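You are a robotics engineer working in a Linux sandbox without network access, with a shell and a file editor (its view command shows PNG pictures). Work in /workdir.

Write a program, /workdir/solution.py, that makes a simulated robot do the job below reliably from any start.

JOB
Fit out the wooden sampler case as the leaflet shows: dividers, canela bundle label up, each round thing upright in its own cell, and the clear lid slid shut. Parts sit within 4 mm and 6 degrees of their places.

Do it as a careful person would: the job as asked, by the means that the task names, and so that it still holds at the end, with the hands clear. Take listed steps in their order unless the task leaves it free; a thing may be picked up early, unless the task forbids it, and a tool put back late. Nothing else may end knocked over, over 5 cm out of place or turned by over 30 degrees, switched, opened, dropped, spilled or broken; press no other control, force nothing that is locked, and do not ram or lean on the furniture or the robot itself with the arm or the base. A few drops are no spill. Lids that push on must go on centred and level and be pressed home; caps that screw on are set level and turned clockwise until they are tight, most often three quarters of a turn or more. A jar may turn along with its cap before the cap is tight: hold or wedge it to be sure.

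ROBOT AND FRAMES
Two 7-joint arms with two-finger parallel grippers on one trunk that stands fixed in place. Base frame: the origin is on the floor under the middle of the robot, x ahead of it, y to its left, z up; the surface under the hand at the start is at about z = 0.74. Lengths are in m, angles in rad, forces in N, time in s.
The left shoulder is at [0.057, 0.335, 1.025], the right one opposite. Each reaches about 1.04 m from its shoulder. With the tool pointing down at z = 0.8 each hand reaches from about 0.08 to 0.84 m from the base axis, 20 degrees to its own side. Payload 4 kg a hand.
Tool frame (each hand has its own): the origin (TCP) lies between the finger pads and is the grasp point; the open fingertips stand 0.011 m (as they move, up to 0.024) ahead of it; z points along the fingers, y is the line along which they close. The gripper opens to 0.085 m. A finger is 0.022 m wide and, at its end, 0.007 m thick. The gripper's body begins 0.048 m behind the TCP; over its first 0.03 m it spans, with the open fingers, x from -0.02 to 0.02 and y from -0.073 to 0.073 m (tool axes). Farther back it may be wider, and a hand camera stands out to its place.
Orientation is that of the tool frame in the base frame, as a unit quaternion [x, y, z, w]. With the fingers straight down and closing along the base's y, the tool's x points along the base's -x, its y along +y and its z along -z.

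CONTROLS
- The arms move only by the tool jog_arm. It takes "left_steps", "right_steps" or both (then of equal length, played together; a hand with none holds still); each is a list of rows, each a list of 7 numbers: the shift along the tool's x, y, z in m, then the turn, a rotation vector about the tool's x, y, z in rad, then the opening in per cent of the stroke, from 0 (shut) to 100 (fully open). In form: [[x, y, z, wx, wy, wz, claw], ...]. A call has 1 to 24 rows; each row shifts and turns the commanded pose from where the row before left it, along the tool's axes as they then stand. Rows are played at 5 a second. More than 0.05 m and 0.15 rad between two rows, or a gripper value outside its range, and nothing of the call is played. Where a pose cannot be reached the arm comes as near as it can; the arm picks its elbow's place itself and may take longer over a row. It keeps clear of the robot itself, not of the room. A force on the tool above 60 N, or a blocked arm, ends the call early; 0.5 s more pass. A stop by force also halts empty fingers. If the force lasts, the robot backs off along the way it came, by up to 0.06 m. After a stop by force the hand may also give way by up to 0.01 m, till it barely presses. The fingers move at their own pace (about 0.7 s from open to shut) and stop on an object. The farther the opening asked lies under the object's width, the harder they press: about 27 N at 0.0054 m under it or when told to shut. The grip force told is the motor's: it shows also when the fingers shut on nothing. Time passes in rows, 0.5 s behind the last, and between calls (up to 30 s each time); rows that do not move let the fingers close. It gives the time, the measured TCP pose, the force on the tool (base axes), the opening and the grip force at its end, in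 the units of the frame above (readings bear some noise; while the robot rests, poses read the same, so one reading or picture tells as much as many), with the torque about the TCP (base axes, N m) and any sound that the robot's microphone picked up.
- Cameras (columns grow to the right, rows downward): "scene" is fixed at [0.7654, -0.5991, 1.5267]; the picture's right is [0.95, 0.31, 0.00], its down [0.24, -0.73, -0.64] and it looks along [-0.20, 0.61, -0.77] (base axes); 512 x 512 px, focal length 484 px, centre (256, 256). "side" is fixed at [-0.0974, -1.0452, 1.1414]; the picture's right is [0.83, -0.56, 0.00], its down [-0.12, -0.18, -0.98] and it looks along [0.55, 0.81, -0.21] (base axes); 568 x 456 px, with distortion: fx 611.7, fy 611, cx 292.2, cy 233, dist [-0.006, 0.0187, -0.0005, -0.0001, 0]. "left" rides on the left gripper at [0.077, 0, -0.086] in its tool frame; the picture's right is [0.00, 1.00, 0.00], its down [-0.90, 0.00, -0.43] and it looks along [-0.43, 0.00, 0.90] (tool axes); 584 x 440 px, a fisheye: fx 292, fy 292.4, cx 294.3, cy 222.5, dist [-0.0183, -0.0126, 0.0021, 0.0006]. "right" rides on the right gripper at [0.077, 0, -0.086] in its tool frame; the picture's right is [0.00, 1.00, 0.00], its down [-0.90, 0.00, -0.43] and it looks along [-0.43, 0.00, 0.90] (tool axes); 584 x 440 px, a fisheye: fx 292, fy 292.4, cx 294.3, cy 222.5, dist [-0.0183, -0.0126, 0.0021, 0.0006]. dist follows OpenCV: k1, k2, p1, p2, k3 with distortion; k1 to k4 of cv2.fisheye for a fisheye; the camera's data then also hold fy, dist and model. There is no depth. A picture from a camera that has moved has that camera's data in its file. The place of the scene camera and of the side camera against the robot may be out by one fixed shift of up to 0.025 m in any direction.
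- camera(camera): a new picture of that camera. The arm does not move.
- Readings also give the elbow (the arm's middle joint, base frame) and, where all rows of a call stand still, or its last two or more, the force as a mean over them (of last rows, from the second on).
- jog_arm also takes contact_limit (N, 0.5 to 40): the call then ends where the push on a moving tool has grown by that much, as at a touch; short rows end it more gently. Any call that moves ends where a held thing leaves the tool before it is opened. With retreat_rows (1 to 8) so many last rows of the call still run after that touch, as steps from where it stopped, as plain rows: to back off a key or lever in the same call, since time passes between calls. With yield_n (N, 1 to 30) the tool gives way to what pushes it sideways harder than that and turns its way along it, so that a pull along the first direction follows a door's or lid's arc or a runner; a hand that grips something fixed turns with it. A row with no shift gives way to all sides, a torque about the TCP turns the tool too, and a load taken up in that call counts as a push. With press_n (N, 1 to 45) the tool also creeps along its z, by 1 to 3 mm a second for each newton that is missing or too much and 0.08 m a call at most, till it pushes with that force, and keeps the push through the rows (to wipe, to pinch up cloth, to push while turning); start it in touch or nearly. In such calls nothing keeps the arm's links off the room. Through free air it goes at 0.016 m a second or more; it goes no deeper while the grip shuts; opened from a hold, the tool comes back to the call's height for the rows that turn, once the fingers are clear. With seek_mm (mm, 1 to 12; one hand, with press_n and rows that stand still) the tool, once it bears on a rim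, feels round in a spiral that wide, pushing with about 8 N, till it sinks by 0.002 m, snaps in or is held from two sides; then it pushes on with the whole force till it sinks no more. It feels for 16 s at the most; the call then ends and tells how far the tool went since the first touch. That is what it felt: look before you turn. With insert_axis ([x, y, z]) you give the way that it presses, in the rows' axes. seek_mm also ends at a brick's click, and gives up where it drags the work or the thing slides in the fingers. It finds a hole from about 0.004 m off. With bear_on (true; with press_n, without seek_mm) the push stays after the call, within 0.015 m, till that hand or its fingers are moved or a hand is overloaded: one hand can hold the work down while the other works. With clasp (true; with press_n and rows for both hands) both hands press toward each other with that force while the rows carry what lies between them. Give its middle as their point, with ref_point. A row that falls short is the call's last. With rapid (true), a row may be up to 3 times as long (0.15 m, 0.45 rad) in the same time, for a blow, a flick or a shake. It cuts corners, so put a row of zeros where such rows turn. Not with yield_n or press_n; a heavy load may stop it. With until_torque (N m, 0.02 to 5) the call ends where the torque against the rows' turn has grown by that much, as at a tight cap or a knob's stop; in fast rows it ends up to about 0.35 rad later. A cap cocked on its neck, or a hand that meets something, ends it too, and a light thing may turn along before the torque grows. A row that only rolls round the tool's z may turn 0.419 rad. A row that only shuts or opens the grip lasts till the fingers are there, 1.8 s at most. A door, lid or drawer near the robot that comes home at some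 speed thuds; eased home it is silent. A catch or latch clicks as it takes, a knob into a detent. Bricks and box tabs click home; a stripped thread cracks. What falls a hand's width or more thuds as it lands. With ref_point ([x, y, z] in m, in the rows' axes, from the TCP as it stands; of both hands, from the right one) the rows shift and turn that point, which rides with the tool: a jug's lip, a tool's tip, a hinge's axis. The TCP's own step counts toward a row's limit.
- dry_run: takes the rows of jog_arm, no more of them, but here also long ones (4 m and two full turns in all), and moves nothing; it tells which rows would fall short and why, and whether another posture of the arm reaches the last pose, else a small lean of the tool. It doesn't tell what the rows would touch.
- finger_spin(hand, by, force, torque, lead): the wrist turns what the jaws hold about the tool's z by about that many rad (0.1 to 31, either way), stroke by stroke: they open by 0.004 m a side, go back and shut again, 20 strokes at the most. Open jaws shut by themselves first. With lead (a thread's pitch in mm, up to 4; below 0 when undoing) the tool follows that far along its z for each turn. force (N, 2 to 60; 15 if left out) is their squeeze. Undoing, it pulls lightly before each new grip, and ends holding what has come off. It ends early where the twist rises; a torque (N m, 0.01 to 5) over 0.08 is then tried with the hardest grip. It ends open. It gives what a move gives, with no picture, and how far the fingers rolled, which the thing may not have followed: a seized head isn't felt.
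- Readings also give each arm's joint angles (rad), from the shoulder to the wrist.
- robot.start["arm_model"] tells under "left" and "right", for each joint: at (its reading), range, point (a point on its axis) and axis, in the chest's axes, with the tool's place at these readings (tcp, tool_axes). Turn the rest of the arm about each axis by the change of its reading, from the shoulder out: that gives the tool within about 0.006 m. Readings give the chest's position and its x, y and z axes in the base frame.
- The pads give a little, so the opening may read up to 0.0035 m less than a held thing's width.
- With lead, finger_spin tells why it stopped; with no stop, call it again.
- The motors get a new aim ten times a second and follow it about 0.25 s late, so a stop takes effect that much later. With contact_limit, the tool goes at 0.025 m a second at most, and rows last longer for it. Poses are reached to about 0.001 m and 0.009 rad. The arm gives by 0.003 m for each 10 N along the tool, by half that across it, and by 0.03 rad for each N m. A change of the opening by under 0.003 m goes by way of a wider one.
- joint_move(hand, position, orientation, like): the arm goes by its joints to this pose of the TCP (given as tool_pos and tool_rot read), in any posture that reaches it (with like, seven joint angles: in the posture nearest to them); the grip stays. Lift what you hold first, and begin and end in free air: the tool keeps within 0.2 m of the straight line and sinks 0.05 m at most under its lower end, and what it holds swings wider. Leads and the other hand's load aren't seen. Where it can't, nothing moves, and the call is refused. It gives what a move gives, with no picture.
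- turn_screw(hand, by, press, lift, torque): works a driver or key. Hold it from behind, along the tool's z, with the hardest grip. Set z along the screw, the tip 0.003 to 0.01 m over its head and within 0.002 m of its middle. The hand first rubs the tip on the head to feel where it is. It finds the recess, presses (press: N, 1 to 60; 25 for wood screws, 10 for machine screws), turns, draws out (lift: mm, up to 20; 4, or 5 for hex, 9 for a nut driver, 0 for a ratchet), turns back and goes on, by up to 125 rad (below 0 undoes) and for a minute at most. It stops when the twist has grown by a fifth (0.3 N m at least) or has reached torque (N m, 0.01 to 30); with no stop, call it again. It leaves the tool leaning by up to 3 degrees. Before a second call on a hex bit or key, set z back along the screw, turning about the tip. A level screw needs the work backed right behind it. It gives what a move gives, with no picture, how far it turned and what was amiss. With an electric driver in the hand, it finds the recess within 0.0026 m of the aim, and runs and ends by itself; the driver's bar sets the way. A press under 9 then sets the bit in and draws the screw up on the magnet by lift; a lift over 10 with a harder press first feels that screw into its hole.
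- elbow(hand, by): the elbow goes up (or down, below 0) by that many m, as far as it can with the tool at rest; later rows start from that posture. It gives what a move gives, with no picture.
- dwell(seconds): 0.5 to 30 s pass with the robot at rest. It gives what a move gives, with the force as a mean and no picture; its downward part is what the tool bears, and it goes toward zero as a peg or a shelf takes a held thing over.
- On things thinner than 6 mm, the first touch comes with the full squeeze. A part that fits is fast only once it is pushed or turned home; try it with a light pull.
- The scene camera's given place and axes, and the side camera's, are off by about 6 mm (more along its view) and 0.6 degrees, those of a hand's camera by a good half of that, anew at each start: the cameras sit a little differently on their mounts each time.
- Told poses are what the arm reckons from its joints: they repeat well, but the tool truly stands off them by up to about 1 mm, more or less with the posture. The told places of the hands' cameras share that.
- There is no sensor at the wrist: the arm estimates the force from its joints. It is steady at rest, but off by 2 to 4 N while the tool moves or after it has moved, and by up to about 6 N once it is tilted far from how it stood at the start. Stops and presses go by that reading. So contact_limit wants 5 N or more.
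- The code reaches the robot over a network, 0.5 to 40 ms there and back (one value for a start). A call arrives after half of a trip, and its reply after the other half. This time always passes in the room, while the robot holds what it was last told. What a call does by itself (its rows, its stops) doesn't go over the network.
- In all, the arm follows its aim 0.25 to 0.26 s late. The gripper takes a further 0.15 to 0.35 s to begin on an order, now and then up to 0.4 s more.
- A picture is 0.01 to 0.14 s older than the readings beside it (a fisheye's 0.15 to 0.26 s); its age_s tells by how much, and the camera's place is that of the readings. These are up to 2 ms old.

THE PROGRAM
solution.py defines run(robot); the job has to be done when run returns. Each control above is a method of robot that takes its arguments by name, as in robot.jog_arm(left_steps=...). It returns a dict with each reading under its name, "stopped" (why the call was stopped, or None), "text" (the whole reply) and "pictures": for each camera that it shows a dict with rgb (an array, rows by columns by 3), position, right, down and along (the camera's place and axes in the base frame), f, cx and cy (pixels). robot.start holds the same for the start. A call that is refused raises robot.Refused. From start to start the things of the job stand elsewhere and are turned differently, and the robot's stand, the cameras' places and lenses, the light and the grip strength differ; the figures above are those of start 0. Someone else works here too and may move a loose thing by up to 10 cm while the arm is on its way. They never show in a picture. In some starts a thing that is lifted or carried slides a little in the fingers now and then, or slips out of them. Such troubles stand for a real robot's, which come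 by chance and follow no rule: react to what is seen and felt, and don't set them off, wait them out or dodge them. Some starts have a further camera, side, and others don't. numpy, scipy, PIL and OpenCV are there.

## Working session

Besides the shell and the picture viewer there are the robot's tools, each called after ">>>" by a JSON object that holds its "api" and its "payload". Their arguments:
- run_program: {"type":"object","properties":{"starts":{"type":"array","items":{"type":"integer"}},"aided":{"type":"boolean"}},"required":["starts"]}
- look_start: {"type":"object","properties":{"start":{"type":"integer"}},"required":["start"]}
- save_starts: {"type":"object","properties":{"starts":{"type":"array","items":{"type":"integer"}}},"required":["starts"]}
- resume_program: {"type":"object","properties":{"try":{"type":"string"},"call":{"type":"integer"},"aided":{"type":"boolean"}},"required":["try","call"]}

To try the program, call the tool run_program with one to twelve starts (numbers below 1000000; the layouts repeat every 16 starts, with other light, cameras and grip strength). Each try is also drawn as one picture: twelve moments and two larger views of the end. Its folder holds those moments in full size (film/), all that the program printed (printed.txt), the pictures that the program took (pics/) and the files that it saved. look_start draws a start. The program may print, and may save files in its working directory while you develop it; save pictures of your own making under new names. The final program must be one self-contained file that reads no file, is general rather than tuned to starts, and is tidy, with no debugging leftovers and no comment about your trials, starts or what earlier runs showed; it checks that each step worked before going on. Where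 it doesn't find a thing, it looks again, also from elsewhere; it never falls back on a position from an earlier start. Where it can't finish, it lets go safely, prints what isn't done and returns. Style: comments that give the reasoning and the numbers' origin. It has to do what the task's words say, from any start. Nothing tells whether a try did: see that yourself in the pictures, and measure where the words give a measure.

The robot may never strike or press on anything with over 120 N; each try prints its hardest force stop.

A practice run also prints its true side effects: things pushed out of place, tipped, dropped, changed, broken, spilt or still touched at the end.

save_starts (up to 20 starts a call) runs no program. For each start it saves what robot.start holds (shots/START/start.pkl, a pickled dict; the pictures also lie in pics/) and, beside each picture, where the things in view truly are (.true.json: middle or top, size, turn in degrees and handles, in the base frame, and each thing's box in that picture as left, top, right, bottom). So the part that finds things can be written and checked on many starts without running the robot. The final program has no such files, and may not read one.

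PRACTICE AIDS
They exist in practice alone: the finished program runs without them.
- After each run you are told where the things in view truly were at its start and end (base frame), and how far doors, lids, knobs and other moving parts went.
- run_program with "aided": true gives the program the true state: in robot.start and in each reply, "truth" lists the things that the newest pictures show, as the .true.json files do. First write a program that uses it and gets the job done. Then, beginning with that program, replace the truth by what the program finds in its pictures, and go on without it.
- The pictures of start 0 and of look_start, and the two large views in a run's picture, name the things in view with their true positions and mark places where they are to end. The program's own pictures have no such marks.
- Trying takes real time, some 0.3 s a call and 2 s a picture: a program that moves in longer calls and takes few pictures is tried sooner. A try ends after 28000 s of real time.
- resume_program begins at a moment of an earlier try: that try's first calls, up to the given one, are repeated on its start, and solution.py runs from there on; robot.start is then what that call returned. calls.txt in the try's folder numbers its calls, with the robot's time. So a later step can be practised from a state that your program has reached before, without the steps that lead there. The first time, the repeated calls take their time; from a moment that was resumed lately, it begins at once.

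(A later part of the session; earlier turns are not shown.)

```bash
cd /workdir && wc -l src/*.py && cat src/a_geometry.py src/b_camera.py src/b_fit.py
```

```text
  138 src/a_geometry.py
  174 src/b_camera.py
   95 src/b_fit.py
  303 src/c_arm.py
  243 src/d_things.py
  172 src/e_plan.py
  354 src/f_job.py
 1479 total
import functools
import itertools

import cv2
import numpy as np
from scipy.optimize import least_squares

MM = 1e-3
DEG = np.pi / 180
TABLE = 0.74                # height of the work surface, from the task
UP = np.array([0., 0., 1.])


# ---------------------------------------------------------------- poses (4 x 4 matrices)

def pose(position=(0, 0, 0), turn=(0, 0, 0)):
    T = np.eye(4)
    T[:3, :3] = cv2.Rodrigues(np.array(turn, float))[0]
    T[:3, 3] = position
    return T


def flat(x, y, yaw=0.0, z=TABLE):
    return pose((x, y, z), (0, 0, yaw))


def nudge(twist):
    return pose(twist[:3], twist[3:])


def inv(T):
    out = np.eye(4)
    out[:3, :3] = T[:3, :3].T
    out[:3, 3] = -T[:3, 3] @ T[:3, :3]
    return out


def apply(T, points):
    return np.asarray(points) @ T[:3, :3].T + T[:3, 3]


def turn_of(R):
    """Rotation vector of a rotation matrix; exact also for the tiniest turns."""
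    sine = np.array([R[2, 1] - R[1, 2], R[0, 2] - R[2, 0], R[1, 0] - R[0, 1]]) / 2
    if np.trace(R[:3, :3]) > 2.9999:
        return sine
    return cv2.Rodrigues(np.ascontiguousarray(R[:3, :3]))[0].ravel()


def twist_of(T):
    return np.r_[T[:3, 3], turn_of(T)]


def yaw_of(T):
    return np.arctan2(T[1, 0], T[0, 0])


def wrap(angle, period=2 * np.pi):
    return (angle + period / 2) % period - period / 2


def unit(v):
    return v / np.maximum(np.linalg.norm(v, axis=-1, keepdims=True), 1e-12)


def lifted(T, height):
    return pose(height * UP) @ T


# ---------------------------------------------------------------- shapes

def box(x0, x1, y0, y1, z0, z1):
    (x0, x1), (y0, y1) = sorted((x0, x1)), sorted((y0, y1))
    return [(x0, y0), (x1, y0), (x1, y1), (x0, y1)], z0, z1


def drum(radius, z0, z1, sides=28):
    angles = np.arange(sides) * 2 * np.pi / sides
    return np.c_[np.cos(angles), np.sin(angles)] * radius / np.cos(np.pi / sides), z0, z1


class Shape:
    """A union of convex prisms (outline, from, to; in mm) drawn out along the third of `axes`.

    One description serves three ends: clearance, lines of sight and the edges a camera sees.
    """

    def __init__(self, prisms, bevel=0.0, step=4, least=1, axes=np.eye(3), trusted=lambda points: True):
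        self.bevel = bevel * MM
        self.planes, self.parts, edges = [], [], []
        for outline, z0, z1 in prisms:
            skin = []
            corners = np.array(outline, float)
            ahead = np.roll(corners, -1, 0)
            if np.sum(corners[:, 0] * ahead[:, 1] - corners[:, 1] * ahead[:, 0]) < 0:
                corners = corners[::-1]
            corners = np.c_[corners, np.zeros(len(corners))]
            sides = np.roll(corners, -1, 0) - corners
            normals = unit(np.cross(sides, UP))
            self.planes.append((np.r_[normals, [UP, -UP]] @ axes,
                                np.r_[np.sum(normals * corners, 1), z1, -z0] * MM))
            for i, (corner, side) in enumerate(zip(corners, sides)):
                lines = [(corner + z1 * UP, side, UP), (corner + z0 * UP, side, -UP)]
                if normals[i] @ normals[i - 1] < 0.7:
                    lines.append((corner + z0 * UP, (z1 - z0) * UP, normals[i - 1]))
                for origin, run, other in lines:
                    count = max(least, int(np.ceil(np.linalg.norm(run) / step)))
                    edges += [(origin + run * (k + 0.5) / count, normals[i], other) for k in range(count)]
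                    skin += [origin + run * k / count for k in range(count)]
            self.parts.append(np.array(skin) @ axes * MM)
        points, first, second = np.array(edges).transpose(1, 0, 2) @ axes
        # An edge counts only where it can be trusted to show, and not where two prisms meet.
        real = np.ones(len(points), bool) & trusted(points)
        points = points * MM
        for a, b in ((first, second), (second, first)):
            for along in (-1, 1):
                real &= self.distance(points + 0.1 * MM * (a + along * b)) > 0
        self.edges = points[real], first[real], second[real]
        self.skin = np.concatenate(self.parts)
        self.middle = (self.skin.min(0) + self.skin.max(0)) / 2
        self.radius = np.linalg.norm(self.skin - self.middle, axis=1).max()

    def distance(self, points):
        """Distance from the surface (below 0 inside); near corners it errs on the safe side."""
        return np.min([(points @ A.T - b).max(-1) for A, b in self.planes], 0)

    def blocks(self, eye, points, grow=0.0):
        """Whether the shape, grown by so much, stands between the eye and each point."""
        rays = points - eye
        blocked = np.zeros(len(points), bool)
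        for A, b in self.planes:
            rate = rays @ A.T
            rate[np.abs(rate) < 1e-12] = 1e-12
            t = (b + grow - A @ eye) / rate
            enter = np.where(rate < 0, t, 0).max(1)
            leave = np.where(rate > 0, t, 1).min(1)
            blocked |= enter < leave
        return blocked


# ---------------------------------------------------------------- pictures

# The hand camera in the tool frame, from the task: its axes are right, down and along.
CAMERA = np.eye(4)
CAMERA[:3] = np.c_[(0, 1, 0), (-0.9021, 0, -0.4315), (-0.4315, 0, 0.9021), (0.077, 0, -0.086)]
MAT_HUE = np.array([-0.19, -0.19])      # log(R/G) and log(B/G) of the green mat in white light
# A colour is (tint, spread, gloss). The tint is log(R/G), log(B/G) and log(G) less those of the mat,
# as measured on the things themselves; gloss is how far toward white a highlight may pale it.
GREY = np.float32([0.21, 0.12, 0.3])
MAT = ((0, 0, -0.2), (0.1, 0.09, 0.9), 0)
BLACK = ((0.1, 0.1, -1.9), (0.6, 0.6, 0.7), 0)


class View:
    """One fisheye picture of a hand camera, with the way from the base frame into it."""

    def __init__(self, picture, tool, mount, gripper):
        self.tool, self.hand = tool, (gripper, tool)
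        self.mount = mount          # shared with the arm, so a calibration reaches older views too
        self.matches = {}
        self.focal = np.array([picture['f'], picture['fy']])
        self.centre = np.array([picture['cx'], picture['cy']])
        self.dist = picture['dist']
        self.rgb = np.asarray(picture['rgb'], np.float32)
        # Colours are taken against the mat in the same picture, which cancels cast and exposure.
        log = np.log(cv2.GaussianBlur(self.rgb, (0, 0), 0.7) + 4)
        tint = np.dstack([log[..., 0] - log[..., 1], log[..., 2] - log[..., 1], log[..., 1]])
        some = tint[::3, ::3].reshape(-1, 3)
        some = some[some[:, 2] > np.log(45)]
        mat = np.r_[MAT_HUE, np.log(150)]
        for reach in (0.16, 0.12, 0.08):
            near = some[np.linalg.norm(some[:, :2] - mat[:2], axis=1) < reach]
            if len(near) > 50:
                mat = np.median(near, 0)
        self.tint = (tint - mat).astype(np.float32)
        self.gain = 150 / np.exp(mat[2])

    @property
    def pose(self):
        return self.tool @ CAMERA @ nudge(self.mount)

    @property
    def eye(self):
        return self.pose[:3, 3]

    def bend(self, angle):
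        k, square = self.dist, angle * angle
        return 1 + square * (k[0] + square * (k[1] + square * (k[2] + square * k[3])))

    def project(self, points):
        local = apply(inv(self.pose), points)
        side = np.maximum(np.hypot(local[..., 0], local[..., 1]), 1e-9)
        angle = np.minimum(np.arctan2(side, local[..., 2]), 1.5)
        return local[..., :2] * (angle * self.bend(angle) / side)[..., None] * self.focal + self.centre

    def on_plane(self, pixels, z):
        q = (pixels - self.centre) / self.focal
        angle = bent = np.maximum(np.linalg.norm(q, axis=-1, keepdims=True), 1e-9)
        for _ in range(6):
            angle = bent / self.bend(angle)
        rays = np.concatenate([q * np.sin(angle) / bent, np.cos(angle)], -1) @ self.pose[:3, :3].T
        return self.eye + rays * (z - self.eye[2]) / np.minimum(rays[..., 2:], -1e-3)

    def holds(self, pixels, border=4):
        """Whether pixels lie in the picture and inside the lens's image circle."""
        size = np.array(self.rgb.shape[1::-1])
        return (np.all((pixels > border) & (pixels < size - 1 - border), -1)
                & (np.linalg.norm(pixels - self.centre, axis=-1) < size[0] / 2 - border))

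    def likeness(self, colour):
        """Per pixel, 0 to 1, how well it matches a colour."""
        if colour not in self.matches:
            tint, spread, gloss = np.float32(colour[0]), np.float32(colour[1]), colour[2]
            off, paler = (self.tint - tint) / spread, (GREY - tint) / spread
            off -= np.clip(off @ paler / (paler @ paler + 1e-6), 0, gloss)[..., None] * paler
            self.matches[colour] = np.exp(-0.5 * np.sum(off * off, -1))
        return self.matches[colour]

    def free(self, solids):
        """Mask of the pixels that show neither the hand nor any of the solids."""
        mask = self.holds(np.indices(self.rgb.shape[:2])[::-1].transpose(1, 2, 0)).astype(np.uint8)
        for shape, T in [self.hand, *solids]:
            for part in shape.parts:
                points = apply(T, part)
                ahead = unit(points - self.eye) @ self.pose[:3, 2] > 0.1
                if ahead.sum() > 2:
                    cv2.fillConvexPoly(mask, cv2.convexHull(np.int32(self.project(points[ahead]))), 0)
        return cv2.erode(mask, np.ones((5, 5))).astype(np.float32)


def sample(image, pixels):
    pixels = pixels.astype(np.float32)
    return cv2.remap(image, pixels[..., 0], pixels[..., 1], cv2.INTER_LINEAR, borderMode=cv2.BORDER_REPLICATE)


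def hidden(eye, points, solids, grow):
    """Whether any of the (shape, pose) solids covers each point."""
    out = np.zeros(len(points), bool)
    for shape, T in solids:
        back = inv(T)
        out |= shape.blocks(apply(back, eye), apply(back, points), grow)
    return out


class Outline:
    """The edges that a shape at a pose shows in a view, and what the picture holds across each."""

    PITCH = 0.5     # px between the samples of a profile

    def __init__(self, view, shape, T, covers=(), reach=4, colour=None):
        self.view = view
        eye = apply(inv(T), view.eye)
        points, first, second = shape.edges
        sight = unit(eye - points)
        facing = np.c_[np.sum(sight * first, 1), np.sum(sight * second, 1)]
        along = unit(np.cross(first, second))
        across = unit(np.cross(along, sight))
        across *= np.sign(np.sum(across * (first + second), 1))[:, None]
        rim = facing.min(1) < 0.02       # a face seen this flatly is no wider than a line
        # A rounded edge shows its outline where the line of sight grazes it, a crease at its middle.
        shown = points + shape.bevel * (np.where(rim[:, None], across, unit(first + second)) - first - second)
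        pixels = view.project(apply(T, shown))
        keep = (facing.max(1) > 0.02) & view.holds(pixels)
        keep[keep] = ~shape.blocks(eye, points[keep] + 0.2 * MM * (first + second)[keep])
        keep[keep] = ~hidden(view.eye, apply(T, (points + 3 * MM * sight)[keep]), covers, 1 * MM)
        self.points, self.pixels, across = shown[keep], pixels[keep], across[keep]
        self.count = len(self.points)
        self.normals = np.zeros((0, 2))
        self.offsets = np.arange(-reach, reach + 0.1, self.PITCH)
        self.strength = self.response = np.zeros((0, len(self.offsets)))
        self.outer = np.zeros(0, bool)
        if not self.count:
            return
        tangents = unit(view.project(apply(T, self.points + along[keep] * MM)) - self.pixels)
        self.normals = tangents[:, ::-1] * (1, -1)
        outward = view.project(apply(T, self.points + across * MM)) - self.pixels
        self.normals *= np.sign(np.sum(self.normals * outward, 1))[:, None]
        beyond = self.points + across * 1.5 * MM
        self.outer = rim[keep] & ~shape.blocks(eye, eye + 3 * (beyond - eye))

        steps = np.arange(-reach - 2, reach + 2.1, self.PITCH)
        line = self.pixels[:, None] + steps[:, None] * self.normals[:, None]

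        def profile(image):
            return np.mean([sample(image, line + k * tangents[:, None]) for k in (-2, -1, 0, 1, 2)], 0)

        colours = profile(view.rgb) * view.gain
        self.strength = np.linalg.norm(colours[:, 6:-2] - colours[:, 2:-6], axis=2)
        self.response = self.strength / (self.strength + 25)
        if colour:
            like = profile(view.likeness(colour))
            fall = np.clip(like[:, :-8] - like[:, 8:], 0, 1)
            self.response[self.outer] *= 0.3 + 2 * fall[self.outer]

    def shift(self, T):
        """How far (px) each edge point moves across its edge when the shape stands at T."""
        return np.sum((self.view.project(apply(T, self.points)) - self.pixels) * self.normals, 1)

    def rates(self, T, twists):
        return np.array([self.shift(T @ nudge(t * 1e-2)) for t in twists]).T / 1e-2

    def found(self, within):
        """Offset (px) and weight of the picture's edge next to each expected one."""
        s = self.strength
        peak = (s[:, 1:-1] >= s[:, :-2]) & (s[:, 1:-1] > s[:, 2:])
        merit = peak * self.response[:, 1:-1] * np.exp(-0.5 * (self.offsets[1:-1] / within) ** 2)
        rows, k = np.arange(self.count), merit.argmax(1) + 1
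        before, at, after = s[rows, k - 1], s[rows, k], s[rows, k + 1]
        fine = 0.5 * (before - after) / np.minimum(before - 2 * at + after, -1e-6)
        offset = self.offsets[k] + self.PITCH * np.clip(fine, -0.5, 0.5)
        weight = np.clip((at - 6) / 25, 0, 1) * (merit.max(1) > 0.02)
        return offset, weight


# ---------------------------------------------------------------- fitting shapes to pictures

def freedoms(**spans):
    """Twists in a thing's own frame, one per freedom, each as long as the range to be searched."""
    return np.array([np.eye(6)[('x', 'y', 'z', 'roll', 'pitch', 'yaw').index(name)] * span
                     for name, span in spans.items()])


def fit(views, shape, T, twists, colour, covers=(), outer_only=True):
    """Move a shape within the twists' range until its edges lie on those in the views.

    Returns the pose and the share of its visible edges that the pictures bear out.
    """
    def outlines(reach):
        found = [Outline(v, shape, T, [v.hand, *covers], r, colour) for v, r in zip(views, reach)]
        return [o for o in found if o.count]

    # First by vote over a shrinking grid, which neighbouring edges cannot mislead ...
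    scales = np.array([v.focal[0] / np.linalg.norm(apply(T, shape.middle) - v.eye) for v in views])
    extent = np.linalg.norm(twists[:, :3].sum(0)) + shape.radius * np.linalg.norm(twists[:, 3:].sum(0))
    grid = np.array(list(itertools.product(np.linspace(-1, 1, 9 if len(twists) < 4 else 7), repeat=len(twists))))
    size = 1.0
    while size * extent * scales.max() > 3:
        votes = -0.05 * np.sum(grid ** 2, 1)
        seen = outlines(np.ceil(np.minimum(size * extent * scales, 70)) + 2)
        for o in seen:
            use = np.flatnonzero(o.outer | (not outer_only))
            use = use[::1 + len(use) * len(seen) // 400]
            if len(use):
                shifts = o.rates(T, twists * size)[use]
                blur = max(0.7, np.median(np.linalg.norm(shifts, axis=1)) / 7) / o.PITCH
                response = cv2.GaussianBlur(o.response[use] ** 2, (0, 1), blur) * np.sqrt(blur)
                index = np.clip((grid @ shifts.T - o.offsets[0]) / o.PITCH + 0.5, 0, len(o.offsets) - 1)
                votes += response[np.arange(len(use)), index.astype(int)].sum(1)
        T = T @ nudge(grid[votes.argmax()] @ twists * size)
        size /= 3
    # ... then by least squares, heeding stray edges less and less.
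    agree = np.zeros(1)
    for within in (2.5, 1.5, 1.0):
        seen = outlines([5] * len(views))
        if not seen:
            break
        rates = np.concatenate([o.rates(T, twists) for o in seen])
        offsets, weights = np.concatenate([o.found(within) for o in seen], 1)
        use = np.concatenate([o.outer | (not outer_only) for o in seen])
        if use.sum() < 6:
            break
        step = np.zeros(len(twists))
        for _ in range(4):
            w = use * weights / (1 + ((rates @ step - offsets) / (within / 2)) ** 2)
            step = np.linalg.solve(rates.T @ (rates * w[:, None]) + np.eye(len(twists)), rates.T @ (w * offsets))
        T = T @ nudge(step @ twists)
        agree = (weights * (np.abs(rates @ step - offsets) < 1.2))[use]
    return T, agree.mean()


class Overhead:
    """What the views show of a level plane, as a map over an area (x0, x1, y0, y1)."""

    CELL = 3 * MM

    def __init__(self, views, colour, height, area, known=()):
        self.xs, self.ys = np.arange(area[0], area[1], self.CELL), np.arange(area[2], area[3], self.CELL)
        plane = np.stack(np.broadcast_arrays(self.xs[:, None], self.ys[None], TABLE + height), -1)
        total = weight = np.zeros(plane.shape[:2])
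        for view in views:
            pixels = view.project(plane)
            # Steep views count far more: they show tops, not sides.
            w = sample(view.free(known), pixels) * np.clip(unit(view.eye - plane)[..., 2], 0, 1) ** 4
            total, weight = total + w * sample(view.likeness(colour), pixels), weight + w
        self.seen = np.float32(weight > 0.03)
        self.match = np.float32(total / np.maximum(weight, 0.03)) * self.seen

    def sweep(self, face, yaws, allowed=None):
        """Best (score, pose) for a patch of the face's outline that matches inside and not around."""
        half = int((face.radius + np.linalg.norm(face.middle[:2]) + 18 * MM) / self.CELL)
        steps = np.arange(-half, half + 1) * self.CELL
        square = np.stack(np.broadcast_arrays(steps[:, None], steps[None], face.middle[2]), -1)
        best = -1, None
        for yaw in yaws:
            turned = square @ pose(turn=yaw * UP)[:3, :3]
            A, b = face.planes[0]
            distance = (turned @ A[:-2].T - b[:-2]).max(-1)
            inside, around = (np.float32(m / m.sum()) for m in (distance < 0, np.abs(distance - 10 * MM) < 6 * MM))
            sums = [cv2.filter2D(image, -1, kernel, borderType=cv2.BORDER_CONSTANT) for image, kernel in
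                    ((self.match, inside), (self.seen, inside), (self.match, around), (self.seen, around))]
            score = sums[0] / np.maximum(sums[1], 0.7) - sums[2] / np.maximum(sums[3], 0.3)
            if allowed is not None:
                score = score * allowed(self.xs[:, None], self.ys[None])
            i, j = np.unravel_index(score.argmax(), score.shape)
            if score[i, j] > best[0]:
                best = score[i, j], flat(self.xs[i], self.ys[j], yaw)
        return best
```

```bash
cd /workdir && cat src/c_arm.py
```

```text
# ---------------------------------------------------------------- the hand

STROKE = 85 * MM
STEP = np.repeat([1 * MM, 0.5 * DEG], 3)    # the arm follows its aim in steps of this size, in base axes


def fingertip(opening):
    """How far the tips stand ahead of the TCP: they swing on 57.5 mm links, 11 mm open to 24 mm shut."""
    return np.sqrt((57.5 * MM) ** 2 - (37 * MM - (STROKE - opening) / 2) ** 2) - 33 * MM


@functools.lru_cache(None)
def finger_shape(opening_mm):
    """Pads, finger backs and linkage: sizes from the task and from side views of the gripper."""
    inner, tip = opening_mm / 2, fingertip(opening_mm * MM) / MM
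    prisms = [box(-31, 31, -40, 40, -100, -66), box(-20, 20, -inner - 8, inner + 8, -70, -58)]
    for s in (-1, 1):
        prisms += [box(-11, 11, s * inner, s * (inner + 7.5), tip - 38, tip),
                   box(-7.5, 7.5, s * inner, s * (inner + 13.5), tip - 38, tip - 6.5),
                   box(-20, 20, s * inner, s * (inner + 16), -70, tip - 38),
                   box(-20, 20, s * (0.6 * inner + 1), s * (inner + 16), -70, tip - 50),
                   box(-15, 15, s * inner, s * max(inner + 32, 50), -95, tip - 44)]
    return Shape(prisms, step=5)


def fingers(opening):
    return finger_shape(int(round(np.clip(opening, 0, STROKE) / MM)))


# What lies behind the fingers: wrist, wrist joint, plug box, camera and camera bracket.
WRIST = Shape([drum(45, -265, -95, 12), drum(62, -350, -265, 12), box(-64, 0, -25, 25, -125, -82),
               box(0, 103, -24, 24, -135, -76), box(0, 92, -46, 46, -165, -135)], step=25)
# The open pads as the camera sees them; two boxes stand in for their rounded tips.
OPEN_PADS = Shape([box(-half, half, s * 42.75, s * 49.6, -26, tip)
                   for s in (-1, 1) for half, tip in ((11, 7.5), (8, 10.8))], step=1.2,
                  trusted=lambda p: (p[:, 2] > 7.4) | ((np.abs(p[:, 1]) < 43) & (p[:, 2] > -22)))


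def hand_pose(position, azimuth, tilt=0.0):
    """Fingers down, the camera on the side `azimuth`; a tilt above 0 leans the tips toward that side."""
    return pose(position, azimuth * UP) @ np.diag([1., -1., -1., 1.]) @ pose(turn=(0, tilt, 0))


def azimuth_of(T):
    return np.arctan2(T[0, 1], -T[1, 1])


class Setback(Exception):
    """A step did not go as planned; the caller looks again and tries anew."""


class Chain:
    """The arm's joints, from the model that the robot gives."""

    def __init__(self, start, side):
        model, chest = start['arm_model'][side], pose(start['chest position'])
        chest[:3, :3] = np.transpose(start['chest axes'])
        self.zero = np.array(model['at'])
        self.low, self.high = np.transpose(model['range'])
        self.points = apply(chest, model['point'])
        self.axes = unit(np.array(model['axis']) @ chest[:3, :3].T)
        self.tool = pose(model['tcp'])
        self.tool[:3, :3] = np.transpose(model['tool_axes'])
        self.tool = chest @ self.tool

    def forward(self, joints):
        T, points, axes = np.eye(4), [], []
        for point, axis, angle in zip(self.points, self.axes, joints - self.zero):
            points.append(apply(T, point))
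            axes.append(T[:3, :3] @ axis)
            step = pose(turn=axis * angle)
            step[:3, 3] = point - step[:3, :3] @ point
            T = T @ step
        return T @ self.tool, np.array(points), np.array(axes)

    def solve(self, goal, joints, free=np.ones(7)):
        """The least change of the joints that reaches the goal, as the robot does it; else None."""
        joints = np.array(joints, float)
        for _ in range(25):
            T, points, axes = self.forward(joints)
            error = np.r_[goal[:3, 3] - T[:3, 3], turn_of(goal @ inv(T))]
            if np.abs(error).max() < 3e-4:
                return joints
            J = np.c_[np.cross(axes, T[:3, 3] - points), axes].T * free
            change = J.T @ np.linalg.solve(J @ J.T + 1e-4 * np.eye(6), error)
            joints += change * min(1, 0.4 / np.abs(change).max())
        return None

    def allows(self, joints, margin=0.08):
        # Near a straight elbow (joint 4) the arm turns clumsy, so that one keeps a wider margin.
        return (joints is not None and joints[3] > 0.3
                and np.all(joints > self.low + margin) and np.all(joints < self.high - margin))

    def upright(self, goal):
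        """The posture for a goal with the elbow straight above the line from shoulder to hand."""
        reach = goal[:2, 3] - 0.3 * goal[:2, 2] - self.points[0, :2]
        heading = np.arctan2(reach[1], reach[0])
        guess = [heading, 0.6, 0, 1.3, 0, 1.25, wrap(azimuth_of(goal) - heading)]
        return self.solve(goal, guess, free=np.array([1, 1, 0, 1, 1, 1, 1]))


def glide(start, goal, pace=1.0, long_way=False):
    """Poses for rows from start to goal that set off and arrive gently."""
    spin = wrap(azimuth_of(goal) - azimuth_of(start))
    if long_way:
        spin -= 2 * np.pi * np.sign(spin)
    lean = turn_of(pose(turn=-spin * UP) @ goal @ inv(start))
    shift = goal[:3, 3] - start[:3, 3]
    # A row may take 0.05 m and 0.15 rad; the first and last two go at a third and two thirds.
    length = max(np.linalg.norm(shift) / 0.045, np.hypot(spin, np.linalg.norm(lean)) / 0.135) / pace
    count = int(np.ceil(length + min(2, 3 * length))) or 1
    speed = np.minimum(np.minimum(np.arange(1, count + 1), np.arange(count, 0, -1)), 3)
    poses = []
    for u in np.cumsum(speed) / speed.sum():
        T = pose(turn=u * spin * UP) @ pose(turn=u * lean) @ start
        T[:3, 3] = start[:3, 3] + u * shift
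        poses.append(T)
    return poses


class Arm:
    """One arm with its hand, its camera and what it holds."""

    def __init__(self, robot, side, room):
        self.robot, self.side, self.room = robot, side, room
        self.chain = Chain(robot.start, side)
        self.shoulder = self.chain.points[0, :2]
        # Each arm waits beside its shoulder, out of the other's way; the left one has the wall next to it.
        self.berth = hand_pose((0.40, 0.38, 1.05) if side == 'left' else (0.36, -0.56, 1.05), 0)
        self.mount = np.zeros(6)        # how the camera sits off its told place
        self.load = None
        self.grasp = np.eye(4)          # the load in the tool frame
        self.bias = np.eye(4)           # how far off its true pose the load appears to the camera
        self.read(robot.start)
        self.aim = self.tool            # the commanded pose, which rows go on from
        self.claw = STROKE

    def read(self, reply):
        def reading(name):
            return np.array(reply[f'{self.side}_{name}'], float)

        quaternion = unit(reading('tool_rot'))
        angle = 2 * np.arccos(np.clip(quaternion[3], -1, 1))
        self.tool = pose(reading('tool_pos'), unit(quaternion[:3]) * angle)
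        self.joints, self.force = reading('joint angles'), reading('ft_force')
        self.opening = float(reading('opening'))
        if self.load:
            self.load.pose = self.tool @ self.grasp

    def play(self, poses, claw=None, rest=0, **options):
        """Send poses as rows, then `rest` still rows. Returns why the arm stopped early, or None."""
        self.claw = self.claw if claw is None else float(np.clip(claw, 0, STROKE))
        poses = list(poses)
        poses += [poses[-1] if poses else self.aim] * rest
        for first in range(0, len(poses), 24):
            rows = []
            for T in poses[first:first + 24]:
                rows.append([*np.round(twist_of(inv(self.aim) @ T), 7).tolist(), 100 * self.claw / STROKE])
                self.aim = T
            reply = self.robot.jog_arm(**{f'{self.side}_steps': rows}, **options)
            self.read(reply)
            if reply['stopped']:
                self.aim = self.tool
                return reply['stopped']
        return None

    def run(self, poses, claw=None, rest=0, **options):
        stop = self.play(poses, claw, rest, **options)
        if stop:
            raise Setback(f'the {self.side} arm stopped: {stop}')

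    def move(self, goal, claw=None, rest=0, pace=1.0):
        self.run(glide(self.aim, goal, pace), claw, rest)

    def grip(self, claw):
        self.run([], claw, rest=1)

    def look(self):
        """A picture, placed by the arm's own reading, which all moves refer to as well."""
        picture = self.robot.camera(camera=self.side)['pictures'][self.side]
        return View(picture, self.tool, self.mount, fingers(self.opening + 1 * MM))

    def lack(self, goal):
        """Shift and turn, in base axes, from the measured pose to the goal."""
        return np.r_[goal[:3, 3] - self.tool[:3, 3], turn_of(goal @ inv(self.tool))]

    def onward(self, change):
        """The commanded pose, shifted and turned in base axes."""
        T = pose(turn=change[3:]) @ self.aim
        T[:3, 3] = self.aim[:3, 3] + change[:3]
        return T

    def settle(self, goal, pace=0.3):
        """Come as close to a goal as the arm's steps allow, going by the reading."""
        for _ in range(4):
            lack = self.lack(goal)
            lack[np.abs(lack) < 0.62 * STEP] = 0
            if not lack.any():
                break
            self.move(self.onward(lack), rest=2, pace=pace)

    def rise(self, height, pace=0.3, rest=0):
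        self.move(lifted(self.aim, height), rest=rest, pace=pace)

    def press(self, shift, limit=7, pace=0.1):
        """Shift slowly and end at a touch of so many N. Returns how far (m) the tool stayed short."""
        end = self.tool[:3, 3] + shift
        stop = self.play(glide(self.aim, pose(shift) @ self.aim, pace), rest=1, contact_limit=limit)
        return max((end - self.tool[:3, 3]) @ unit(shift), 0.1 * MM) if stop else 0.0

    def descend(self, goal, limit=7, pace=0.1):
        """Press straight down to the goal's height."""
        return self.press(self.lack(goal)[2] * UP, limit, pace)

    def strain(self, T):
        """What a pose asks of the arm: near 0 if easy, infinite if it can't be taken."""
        # The wrist joint is 0.31 m behind the TCP; upper arm and forearm together span 0.735 m.
        wrist = T[:3, 3] - 0.31 * T[:3, 2] - self.chain.points[1]
        reach = np.linalg.norm(wrist)
        twist = abs(wrap(azimuth_of(T) - np.arctan2(wrist[1], wrist[0])))
        if not 0.26 < reach < 0.722 or twist > 150 * DEG:
            return np.inf
        return 20 * max(0, reach - 0.66) + 0.5 * reach + 0.05 * twist ** 2

    def points(self, T, opening):
        """Points on the hand and its load when the tool stands at T."""
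        parts = [fingers(opening).skin, WRIST.skin]
        if self.load:
            parts.append(apply(self.grasp, self.load.shape.skin))
        return apply(T, np.concatenate(parts))

    def links(self, joints):
        """Points along forearm and wrist, for keeping the arms apart."""
        T, points, _ = self.chain.forward(joints)
        return np.r_[np.linspace(points[3], points[5], 6), np.linspace(points[5], T[:3, 3], 6),
                     [apply(T, (0.06, 0, -0.11))]]

    def passable(self, poses, opening):
        """Whether the joints can follow the poses and nothing stands in the way."""
        other = self.room.arms[self.room.arms.index(self) - 1]
        others, joints = other.links(other.joints), self.joints
        # The elbow is about 0.07 m thick, and the left one works close to the room's wall.
        elbow_limit = max(self.room.area[3] - 0.085, self.links(joints)[0, 1] + 0.005)
        # An end that is close to something must not bar the way to or from it.
        ends = [self.room.clearance(self.points(T, opening), self.load) for T in [self.aim, *poses[-1:]]]
        margin = min(8 * MM, min(ends) - 1.5 * MM)
        for T in poses:
            joints = self.chain.solve(T, joints)
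            if not self.chain.allows(joints, margin=0.02):
                return False
            links = self.links(joints)
            if np.linalg.norm(links[:, None] - others, axis=2).min() < 0.16 or links[0, 1] > elbow_limit:
                return False
            if self.room.clearance(self.points(T, opening), self.load) < margin:
                return False
        return True

    def above(self, T, height):
        """T, raised until all of hand and load are at least so high over the table."""
        lowest = self.points(T, 0)[:, 2].min()
        return lifted(T, max(0, TABLE + height - lowest))

    def travel(self, goal, claw=None, height=0.075):
        """Go over the top of things to a goal in free air. The case, the tallest, is 56 mm high."""
        opening = max(self.opening, self.claw if claw is None else claw)
        for attempt in range(2):
            start, end = self.above(self.aim, height), self.above(goal, height)
            hubs = [end[:3, 3], start[:3, 3], (0.48, 0.5 * self.shoulder[1], max(start[2, 3], end[2, 3]))]
            routes = [[start, end]]
            # Else turn the hand in one place, where there is room for the camera to swing.
            for hub, (a, b) in itertools.product(hubs, [(start.copy(), end.copy())]):
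                a, b = a.copy(), b.copy()
                a[:3, 3] = b[:3, 3] = hub
                routes.append([start, a, b, end])
            for route, long_way in itertools.product(routes, (False, True)):
                poses = []
                for a, b in zip([self.aim] + route, route + [goal]):
                    if not np.allclose(a, b, atol=1e-4):
                        turns = abs(wrap(azimuth_of(a) - azimuth_of(b))) > 0.05
                        poses += glide(a, b, long_way=long_way and turns)
                if self.passable(poses, opening):
                    self.run(poses, claw, rest=2)
                    # After a stop the commanded pose is known only to a step; readings in free air mend that.
                    self.aim = self.onward(-0.3 * self.lack(self.aim))
                    return
            if attempt or not self.straighten():
                raise Setback(f'no free way for the {self.side} arm')

    def straighten(self):
        """Put the elbow back on top: rows let it drift, and the joints' ranges then run out."""
        self.move(self.above(self.aim, 0.09))
        joints = self.chain.upright(self.aim)
        if not self.chain.allows(joints) or np.abs(joints - self.joints).max() < 0.15:
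            return False
        turn = turn_of(self.aim)
        angle = np.linalg.norm(turn)
        reply = self.robot.joint_move(
            hand=self.side, position=self.aim[:3, 3].tolist(), like=joints.tolist(),
            orientation=[*(unit(turn) * np.sin(angle / 2)).tolist(), float(np.cos(angle / 2))])
        self.read(reply)
        return True
```

```bash
cd /workdir && cat src/d_things.py
```

```text
# ---------------------------------------------------------------- the kit
# Sizes (mm) were measured on the parts. The case's frame is that of the leaflet's view from above:
# x to the right, y to the back, z up from the table. The lid comes in over the low front wall.

WOOD = ((0.62, -0.2, -0.6), (0.17, 0.2, 0.8), 0.2)
REACHABLE = (0.15, 1.25, -0.75, 0.8)        # x0, x1, y0, y1: more than the arms can reach
FLOOR, RIB_TOP, LEDGE, RIM = 6 * MM, 27 * MM, 46 * MM, 56 * MM


def case_shape():
    prisms = [box(-102, 102, -84, 84, 0, 6), box(-102, 102, 75, 84, 0, 56), box(-102, 102, -84, -75, 0, 46)]
    for s in (-1, 1):       # side wall up to the ledge, the groove's outer cheek, the lip over the groove
        prisms += [box(s * 93, s * 102, -84, 84, 0, 46), box(s * 97.5, s * 102, -84, 84, 0, 56),
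                   box(s * 93, s * 102, -63, 84, 50, 56)]
    # Of its inner edges only those of the rim stand out; the groove's and the floor's lie in shade.
    return Shape(prisms, bevel=0.3, trusted=lambda p: (np.abs(p[:, :2]) > (101, 83)).any(1) | (p[:, 2] > 55)
                 | ((p[:, 2] > 45) & (p[:, 1] < -74)))


CASE = case_shape()


def calibrate(groups, arms):
    """Find how each hand camera really sits, from the open pads and from the case.

    The pads tie the camera to the tool, the case's level rim of known size fixes its lean.
    `groups` are [views, pose]: views between which the case did not move. Returns the misfit.
    """
    def settle(x):
        for arm, mount in zip(arms, x[:12].reshape(2, 6)):
            arm.mount[:] = mount
        return [T @ flat(*step, z=0) for (_, T), step in zip(groups, x[12:].reshape(-1, 3))]

    def misfits(x):
        poses = settle(x)
        # The task puts the cameras about 3.5 mm and 0.35 degrees off.
        return np.concatenate([(o.shift(o.view.tool if k is None else poses[k]) - offset) * weight
                               for o, k, offset, weight in edges] + [x[:12] / np.tile(np.repeat([3 * MM, 0.3 * DEG], 3), 2)])

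    x = np.r_[arms[0].mount, arms[1].mount, np.zeros(3 * len(groups))]
    for within in (1.5, 1.0) if x.any() else (10, 6, 4, 2.5, 1.5, 1.0):
        edges = []
        for k, T in enumerate(settle(x)):
            for view in groups[k][0]:
                for o, key in ((Outline(view, CASE, T, [view.hand], 2 * within + 2, WOOD), k),
                               (Outline(view, OPEN_PADS, view.tool, (), 2 * within + 2, BLACK), None)):
                    if o.count:
                        offset, weight = o.found(within)
                        edges.append((o, key, offset, weight * o.outer))
        solution = least_squares(misfits, x, loss='cauchy', f_scale=within / 2, x_scale=MM, max_nfev=6)
        x = solution.x
    for group, T in zip(groups, settle(x)):
        group[1] = T
    return solution.cost / sum(weight.sum() for *_, weight in edges)


class Hold:
    """How a part is held (mm): its width between the pads, how far the tips reach below its top,
    how far its middle lies toward the camera, and how far off its place it is let go."""

    def __init__(self, width, depth, ahead=0, release=(0, 0, 0)):
        self.width, self.depth, self.ahead = width * MM, depth * MM, ahead * MM
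        self.release = pose(np.array(release) * MM)


class Thing:
    """Something in the room: `face` is the level patch it is searched by, `look` the edges it is
    fitted by while it stands, `marks` those while it is held."""

    def __init__(self, name, shape, colour=None, face=None, look=None, place=None, period=np.pi, hold=None):
        self.name, self.shape, self.colour, self.hold = name, shape, colour, hold
        self.face = face and Shape([face])
        self.look = self.marks = look or shape
        self.place = place and pose((place[0] * MM, place[1] * MM, place[2] * MM), place[3] * DEG * UP)
        self.period = period        # the turn after which it looks the same; 0 for round things
        self.pose = None

    @property
    def height(self):
        return self.shape.skin[:, 2].max()

    def turns(self):
        """The turns about its own axis that change nothing."""
        return [pose(turn=a * UP) for a in np.arange(0, 6.28, self.period or 7.5 * DEG)]

    def grips(self, tilt):
        """The tool in the thing's frame; a tilted pad's lower corner keeps to the hold's depth."""
        tips = (-self.hold.ahead, 0, self.height - self.hold.depth + 11 * MM * abs(np.sin(tilt)))
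        grip = hand_pose(tips, 0, tilt) @ pose((0, 0, -fingertip(self.hold.width)))
        return [grip, pose(turn=np.pi * UP) @ grip] if self.period > np.pi else [grip]

    def slack(self, shift, turn):
        """The freedoms of a thing that stands on a level surface."""
        return freedoms(x=shift, y=shift, yaw=turn) if self.period else freedoms(x=shift, y=shift)


def divider(name, length, place, ahead=0, drop=0):
    board = box(-length / 2, length / 2, -2, 2, 0, 24)
    # The holder leaves the top 15 mm free for the fingers.
    part = Thing(name, Shape([board], bevel=0.3, step=3, least=6), ((0.42, -0.16, -0.3), (0.1, 0.12, 0.5), 0.3),
                 place=place, hold=Hold(4, 13.5, ahead, (0, 0, drop)))
    # Between the pads it is seen edge on, and only its two ends tell how it hangs.
    part.marks = Shape([board], bevel=0.3, step=3, least=12,
                       trusted=lambda p: (np.abs(p[:, 0]) > length / 2 - 0.1) & (np.abs(p[:, 1]) < 1.3) & (p[:, 2] > 23))
    return part


def pot(name, diameter, height, tint, cell, spread=(0.13, 0.13, 0.45), gloss=0.55):
    prism = drum(diameter / 2, 0, height)
    rim = Shape([prism], bevel=0.8, step=2.5, trusted=lambda points: points[:, 2] > 1)
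    # The cells leave no room for the fingers, so the tips stay 1.5 mm above the dividers (30 mm).
    return Thing(name, Shape([prism], step=6), (tint, spread, gloss), prism, rim, (*cell, 6, 0), period=0,
                 hold=Hold(diameter, height - 23, release=(0, 0, 2.5)))


class Room:
    """What is known of the table and the things on it."""

    def __init__(self):
        self.arms = []
        self.area = np.array(REACHABLE)     # narrowed to the mat once that is seen
        self.walls = Thing('walls', None)
        self.case = Thing('case', CASE, WOOD, box(-102, 102, -84, 84, 0, 50), period=2 * np.pi)
        # The leaflet leans away on a stand; a wedge holds both. It is found by its bottom edge.
        wedge = Shape([([(-3, 0), (196, 0), (196, 270)], -213, 213)], step=20, axes=np.roll(np.eye(3), 1, 1))
        self.leaflet = Thing('leaflet', wedge, (tuple(GREY), (0.07, 0.07, 0.45), 0), box(-210, 210, 0, 24, 0, 1))
        block = box(-40, 40, -70, 70, 0, 17)
        self.holder = Thing('divider holder', Shape([block]), ((0.48, -0.02, -0.8), (0.12, 0.12, 0.45), 0), block)
        bar = box(-87.5, 87.5, -14.5, 14.5, 0, 34)
        self.bundle = Thing('canela bundle', Shape([bar], bevel=3), ((0.29, 0.09, 0), (0.09, 0.07, 0.35), 0), bar,
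                            place=(0, 58, 6, 0), hold=Hold(29, 21, release=(0, -15, 0.5)))
        # In the order of the leaflet, which is also that of their slots in the holder.
        self.dividers = [divider('plain long divider', 185, (0, 37.2, 6, 0), drop=24.5),
                         divider('slotted long divider', 185, (0, -20.4, 6, 0)),
                         divider('left short divider', 109, (-31.6, -20, 6, 90), ahead=18),
                         divider('right short divider', 109, (31.6, -20, 6, 90), ahead=18)]
        self.pots = [pot('copal tin', 38, 33, (-0.54, 0.34, 0.1), (-63.3, 8.5)),
                     pot('mirra tin', 38, 33, (0.38, -1.05, 0.1), (0, 8.5), spread=(0.11, 0.25, 0.45), gloss=0.65),
                     pot('rosa tin', 38, 33, (0.85, 0.42, -0.25), (63.3, 8.5), spread=(0.13, 0.09, 0.45)),
                     pot('champa tub', 36, 37, (-0.22, -0.17, 0.3), (-63.3, -48.5), spread=(0.08, 0.08, 0.35), gloss=0.1),
                     pot('clay burner', 40, 30, (0.8, -0.28, -0.55), (0, -48.5), spread=(0.09, 0.09, 0.6), gloss=0.1),
                     pot('pino tub', 36, 37, (0.68, 0.75, -0.4), (63.3, -48.5), gloss=0.15)]
        # The clear plate barely shows, so the lid is followed by its handle, which is its origin.
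        handle = box(-35, 35, -7.5, 7.5, 2.5, 18.5)
        self.lid = Thing('lid', Shape([handle, box(-96, 96, -7.5, 150.5, 0, 2.5)]), ((0.52, -0.14, -0.3), (0.13, 0.13, 0.55), 0),
                         handle, Shape([handle], bevel=2, step=2), place=(0, -75.5, 46, 0), period=2 * np.pi,
                         hold=Hold(15, 14))
        self.parts = [self.bundle, *self.dividers, *self.pots, self.lid]
        self.things = [self.walls, self.leaflet, self.case, self.holder, *self.parts]

    def solids(self, *skip):
        return [(t.shape, t.pose) for t in self.things if t.pose is not None and t not in skip]

    def clearance(self, points, *skip):
        """The least distance from the points to any known thing, up to 30 mm."""
        least = 30 * MM
        for shape, T in self.solids(*skip):
            local = apply(inv(T), points)
            near = local[np.linalg.norm(local - shape.middle, axis=1) < shape.radius + least]
            if len(near):
                least = min(least, shape.distance(near).min())
        return least

    def map_table(self, views):
        """The green mat covers the table, and the room's walls rise at its left and far edges."""
        mat = Overhead(views, MAT, 0, REACHABLE)
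        green = mat.match > 0.35
        rows, columns = (np.flatnonzero(count > 0.3 * count.max()) for count in (green.sum(1), green.sum(0)))
        self.area = np.r_[mat.xs[rows[[0, -1]]], mat.ys[columns[[0, -1]]]]
        far, left = self.area[[1, 3]] / MM
        self.walls.shape = Shape([box(0, 1500, left, 1200, 0, 900), box(far, 1500, -1200, 1200, 0, 900)], step=500)
        self.walls.pose = flat(0, 0)

    def search(self, thing, views, yaws=None, skip=()):
        """The best match for a thing anywhere on the table that other things don't account for."""
        if yaws is None:
            yaws = np.arange(0, 180, 6) * DEG if thing.period else [0]
        plane = Overhead(views, thing.colour, thing.face.skin[:, 2].max(), self.area + (-0.02, 0, -0.02, 0),
                         self.solids(thing, self.walls, *skip))
        return plane.sweep(thing.face, yaws)

    def refit(self, thing, views, T, twists, outer_only=True):
        return fit(views, thing.look, T, twists, thing.colour, self.solids(thing, self.walls, self.lid), outer_only)

    def find(self, thing, views):
        """Search the table for a thing that stands on it. Returns its pose or None."""
        carried = self.inside(thing)
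        score, T = self.search(thing, views, skip=carried)
        if score < 0.25:
            return None
        if thing.pose is not None:
            T = nearest(T, thing.pose, thing.period and np.pi)
        T, agree = fit(views, thing.look, T, thing.slack(15 * MM, 7 * DEG), thing.colour,
                       self.solids(thing, self.walls, self.lid, *carried))
        return T if agree > 0.3 else None

    def inside(self, thing):
        """The parts that stand in the case or in the holder."""
        if thing.pose is None or thing not in (self.case, self.holder):
            return []
        bounds = thing.shape.skin.max(0)[:2]
        return [p for p in self.parts if p.pose is not None and all(p is not arm.load for arm in self.arms)
                and np.all(np.abs(apply(inv(thing.pose), p.pose[:3, 3])[:2]) < bounds)]

    def put(self, thing, T):
        """Note a thing's pose; what stands in it goes along."""
        for part in self.inside(thing):
            part.pose = T @ inv(thing.pose) @ part.pose
        thing.pose = T

    def fill_holder(self, views):
        """The four slots are 36 mm apart and 9 mm deep; the long dividers show which end is which."""
        def standing(T):
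            return [T @ pose((0, (54 - 36 * k) * MM, 8 * MM)) for k in range(4)]

        def support(T):
            return sum(fit(views, d.look, slot, freedoms(y=2 * MM), d.colour)[1]
                       for d, slot in zip(self.dividers[:2], standing(T)))

        self.holder.pose = max((self.holder.pose @ turn for turn in self.holder.turns()), key=support)
        for part, slot in zip(self.dividers, standing(self.holder.pose)):
            part.pose = slot

    def plate_contrast(self, views, T):
        """How much greyer the mat is just inside than just outside the rim of a lid plate at T."""
        along = np.linspace(0.1, 0.9, 30)[:, None]
        corners = np.array([(-96, -7.5, 2), (-96, 150.5, 2), (96, 150.5, 2), (96, -7.5, 2)]) * MM
        steps = []
        for view, (a, b) in itertools.product(views, zip(corners, corners[1:])):
            inward = unit(np.cross(b - a, UP))
            pixels = view.project(apply(T, np.array([a + along * (b - a) + k * MM * inward for k in (3, 5, -3, -5)])))
            tint = sample(view.tint, pixels) @ np.float32([0.7, 0.5, 0.3])
            clear = sample(view.free(self.solids(self.lid, self.walls)), pixels).min(0) > 0.9
            steps += list((tint[:2].mean(0) - tint[2:].mean(0))[clear])
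        return np.mean(np.clip(steps, -0.1, 0.1)) if len(steps) > 20 else 0.0


def nearest(T, other, period):
    """T, turned about its own axis by whole periods (freely if 0) to come closest to the other."""
    turn = yaw_of(inv(T) @ other)
    return T @ pose(turn=(turn - wrap(turn, period) if period else turn) * UP)
```

```bash
cd /workdir && cat src/e_plan.py
```

```text
# ---------------------------------------------------------------- choosing hand and grip

TILTS = np.array([0, 10, -10, 20, -20]) * DEG
SPARE = 16 * MM             # how much wider than a part the fingers come down over it
LID_TRAVEL = 146 * MM       # from the nose on the ledge, 8 mm short of the lips, to shut


class Way:
    """One way to carry a part: the arm, the tool in the part's frame, the part's turn at the pick,
    the hand's lean there, and where the part is let go in the case's frame."""

    def __init__(self, cost, arm, grip, turn, lean, spot):
        self.cost, self.arm, self.grip, self.turn, self.lean, self.spot = cost, arm, grip, turn, lean, spot

    def pick(self, part):
        return leaning(part.pose @ self.turn @ self.grip, self.lean, part.hold.width)


def leaning(T, lean, opening):
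    """The tool, leant sideways about its fingertips."""
    tips = pose((0, 0, fingertip(opening)))
    return T @ tips @ pose(turn=(lean, 0, 0)) @ inv(tips)


def burden(arm, T, opening, *skip):
    """What it costs to come down to a pose: the arm's strain and the lack of room for the hand."""
    strain = arm.strain(lifted(T, 0.06))
    apart = min(np.linalg.norm(T[:2, 3] - other.berth[:2, 3]) for other in arm.room.arms if other is not arm)
    if strain == np.inf or apart < 0.27 or arm.room.clearance(apply(T, WRIST.skin), *skip) < 10 * MM:
        return np.inf
    gap = arm.room.clearance(apply(T, fingers(opening).skin), *skip)
    return strain + 3 * MM / gap if gap > 0.3 * MM else np.inf


def best_pick(arm, part, grip):
    """(cost, turn, lean) of the easiest way to take a part with this grip."""
    # A light part rights itself between the pads, so a hand at its limit may lean a little.
    for leans in ([0], [-3 * DEG, 3 * DEG], [-6 * DEG, 6 * DEG]):
        options = [(burden(arm, leaning(part.pose @ turn @ grip, lean, part.hold.width), part.hold.width + SPARE, part)
                    + 20 * abs(lean), turn, lean) for turn in part.turns()[::1 if part.period else 2] for lean in leans]
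        best = min(options, key=lambda option: option[0])
        if best[0] < np.inf:
            break
    return best


def best_spot(arm, part, grip):
    """(cost, pose in the case's frame) of the easiest way to set a part in with this grip."""
    case, opening = arm.room.case.pose, part.hold.width + 2 * MM
    options = []
    # In a corner cell the outer finger needs the pot a little toward the middle of the case.
    inward = -unit(np.sign(part.place[:3, 3] - (0, 8.5 * MM, 0)) * (1, 1, 0))
    for shift, turn in itertools.product([0] if part.period else [0, 1 * MM, 2 * MM], part.turns()):
        spot = pose(shift * inward) @ part.hold.release @ part.place @ turn
        cost = burden(arm, case @ spot @ grip, opening, part) + shift / MM
        if part is arm.room.lid:
            spot = pose((0, -LID_TRAVEL, 0)) @ spot
            cost = max(cost, burden(arm, case @ spot @ grip, opening, part))
            if arm.room.clearance(apply(case @ spot, part.shape.skin), arm.room.case, *arm.room.parts) < 5 * MM:
                cost = np.inf
        options.append((cost, spot))
    return min(options, key=lambda option: option[0])


def choose(room, part, placing=True):
    """The easiest way to take a part and, if `placing`, to bring it to its place; or None."""
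    best = None
    for tilt, arm in itertools.product(TILTS, room.arms):
        if best and best.cost < 6 * abs(tilt):
            break
        for grip in part.grips(tilt):
            pick, turn, lean = best_pick(arm, part, grip)
            if pick < np.inf:
                place, spot = best_spot(arm, part, grip) if placing else (0, None)
                cost = pick + place + 6 * abs(tilt)
                if cost < (best.cost if best else np.inf):
                    best = Way(cost, arm, grip, turn, lean, spot)
    return best


# ---------------------------------------------------------------- moving the case

COMFORT = 7.5               # a way that costs more than this is worth moving the case for
FOOTPRINT = Shape([box(-102, 102, -84, 84, 0, 56)], step=12)


def between(start, end, count=8):
    """Poses of the case on the way from start to end: first it is shifted, then turned on the spot."""
    turn = wrap(yaw_of(end) - yaw_of(start))
    shifted = [flat(*(start[:2, 3] + u * (end - start)[:2, 3]), yaw_of(start)) for u in np.linspace(0, 1, count)[1:]]
    return shifted + [flat(*end[:2, 3], yaw_of(start) + u * turn) for u in np.linspace(0, 1, 2 * count)[1:]]


def swept(path, points):
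    """The least distance between the points and the case as it goes along a path."""
    return FOOTPRINT.distance(np.concatenate([apply(inv(T), points) for T in path])).min()


def in_the_way(room, path):
    """The things that the case would come closer to than 12 mm, unless they are that close already."""
    things = [t for t in room.things if t.pose is not None and t not in (room.case, room.walls, *room.inside(room.case))]
    skins = [apply(t.pose, t.shape.skin[t.shape.skin[:, 2] < RIM]) for t in things]
    return [t for t, skin in zip(things, skins)
            if swept(path, skin) < min(12 * MM, swept([room.case.pose], skin) - 3 * MM) or swept(path[-1:], skin) < 8 * MM]


def on_mat(room, points, margin):
    return np.all(points[:, :2] > room.area[[0, 2]] + margin) and np.all(points[:, :2] < room.area[[1, 3]] - margin)


def better_site(room, part, cost):
    """A pose to which the case can be dragged and where the part goes in with more ease, or None."""
    start, poses = room.case.pose, [t.pose for t in room.things]
    picks = [(6 * abs(tilt) + best_pick(arm, part, grip)[0], arm, grip)
             for tilt in TILTS for arm in room.arms for grip in part.grips(tilt)]
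    picks = [pick for pick in sorted(picks, key=lambda pick: pick[0])[:5] if pick[0] < cost]
    # Both arms work best about 0.55 m ahead, between the shoulders.
    spots = [start[:2, 3] + (x, y) for x in np.arange(-10, 6) * 0.02 for y in np.arange(-5, 6) * 0.025]
    spots.sort(key=lambda p: 0.4 * np.linalg.norm(p - start[:2, 3]) + max(0.05, np.linalg.norm(p - (0.55, 0.02))))
    best, limit = None, cost - 1.5
    for turn in sorted(np.arange(-150, 181, 30) * DEG, key=abs) if picks else ():
        # Round things in the way can be set aside; try the best site for each number of them.
        sites = {}
        for site in (flat(*spot, yaw_of(start) + turn) for spot in spots):
            if on_mat(room, apply(site, FOOTPRINT.skin), 5 * MM):
                blocking = in_the_way(room, between(start, site))
                if set(blocking) <= set(room.pots):
                    sites.setdefault(len(blocking), (site, blocking))
                    if not blocking:
                        break
        for site, blocking in sites.values():
            for pot in blocking:
                pot.pose = None
            room.put(room.case, site)
            cost = min(pick + best_spot(arm, part, grip)[0] for pick, arm, grip in picks) + len(blocking) + abs(turn)
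            for thing, T in zip(room.things, poses):
                thing.pose = T
            if cost < limit:
                best, limit = site, cost
        if best is not None and limit < picks[0][0] + 6:
            break
    return best


def free_spot(arm, path=()):
    """The nearest pose on the mat for what the arm holds, clear of all else and of the case's path."""
    room, part = arm.room, arm.load
    spots = [flat(x, y, yaw_of(part.pose) + turn) for x in np.arange(*room.area[:2], 0.025)
             for y in np.arange(*room.area[2:], 0.025) for turn in (0, -np.pi / 2, np.pi / 2)]
    for spot in sorted(spots, key=lambda T: np.linalg.norm(T[:2, 3] - part.pose[:2, 3]) + 0.1 * abs(yaw_of(inv(T) @ part.pose))):
        skin, tool = apply(spot, part.shape.skin), spot @ inv(arm.grasp)
        if (on_mat(room, skin, 20 * MM) and arm.strain(lifted(tool, 0.06)) < 1 and swept([room.case.pose, *path], skin) > 40 * MM
                and room.clearance(skin, part) > 28 * MM and burden(arm, tool, part.hold.width + SPARE, part) < 1.5):
            return spot
    raise Setback(f'no free place for the {part.name}')


def best_drag(room, end):
    """(arm, tool in the case's frame) for dragging the case to a pose by its rim, or None."""
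    case, options = room.case, []
    # Midway along a side wall or the back wall; 12 mm down, the tips stay above all that is inside.
    holds = [(97.5, 0, 90), (97.5, 0, -90), (-97.5, 0, 90), (-97.5, 0, -90), (0, 79.5, 0), (0, 79.5, 180)]
    for arm, (x, y, azimuth), tilt in itertools.product(room.arms, holds, TILTS[:3]):
        grip = hand_pose((x * MM, y * MM, 44 * MM + 11 * MM * abs(np.sin(tilt))), azimuth * DEG, tilt)
        grip = grip @ pose((0, 0, -fingertip(9 * MM)))
        cost = max(burden(arm, T @ grip, 9 * MM + SPARE, case, *room.inside(case))
                   for T in [case.pose, *between(case.pose, end, 4)])
        options.append((cost + 6 * abs(tilt), arm, grip))
    cost, arm, grip = min(options, key=lambda option: option[0])
    return (arm, grip) if cost < np.inf else None
```

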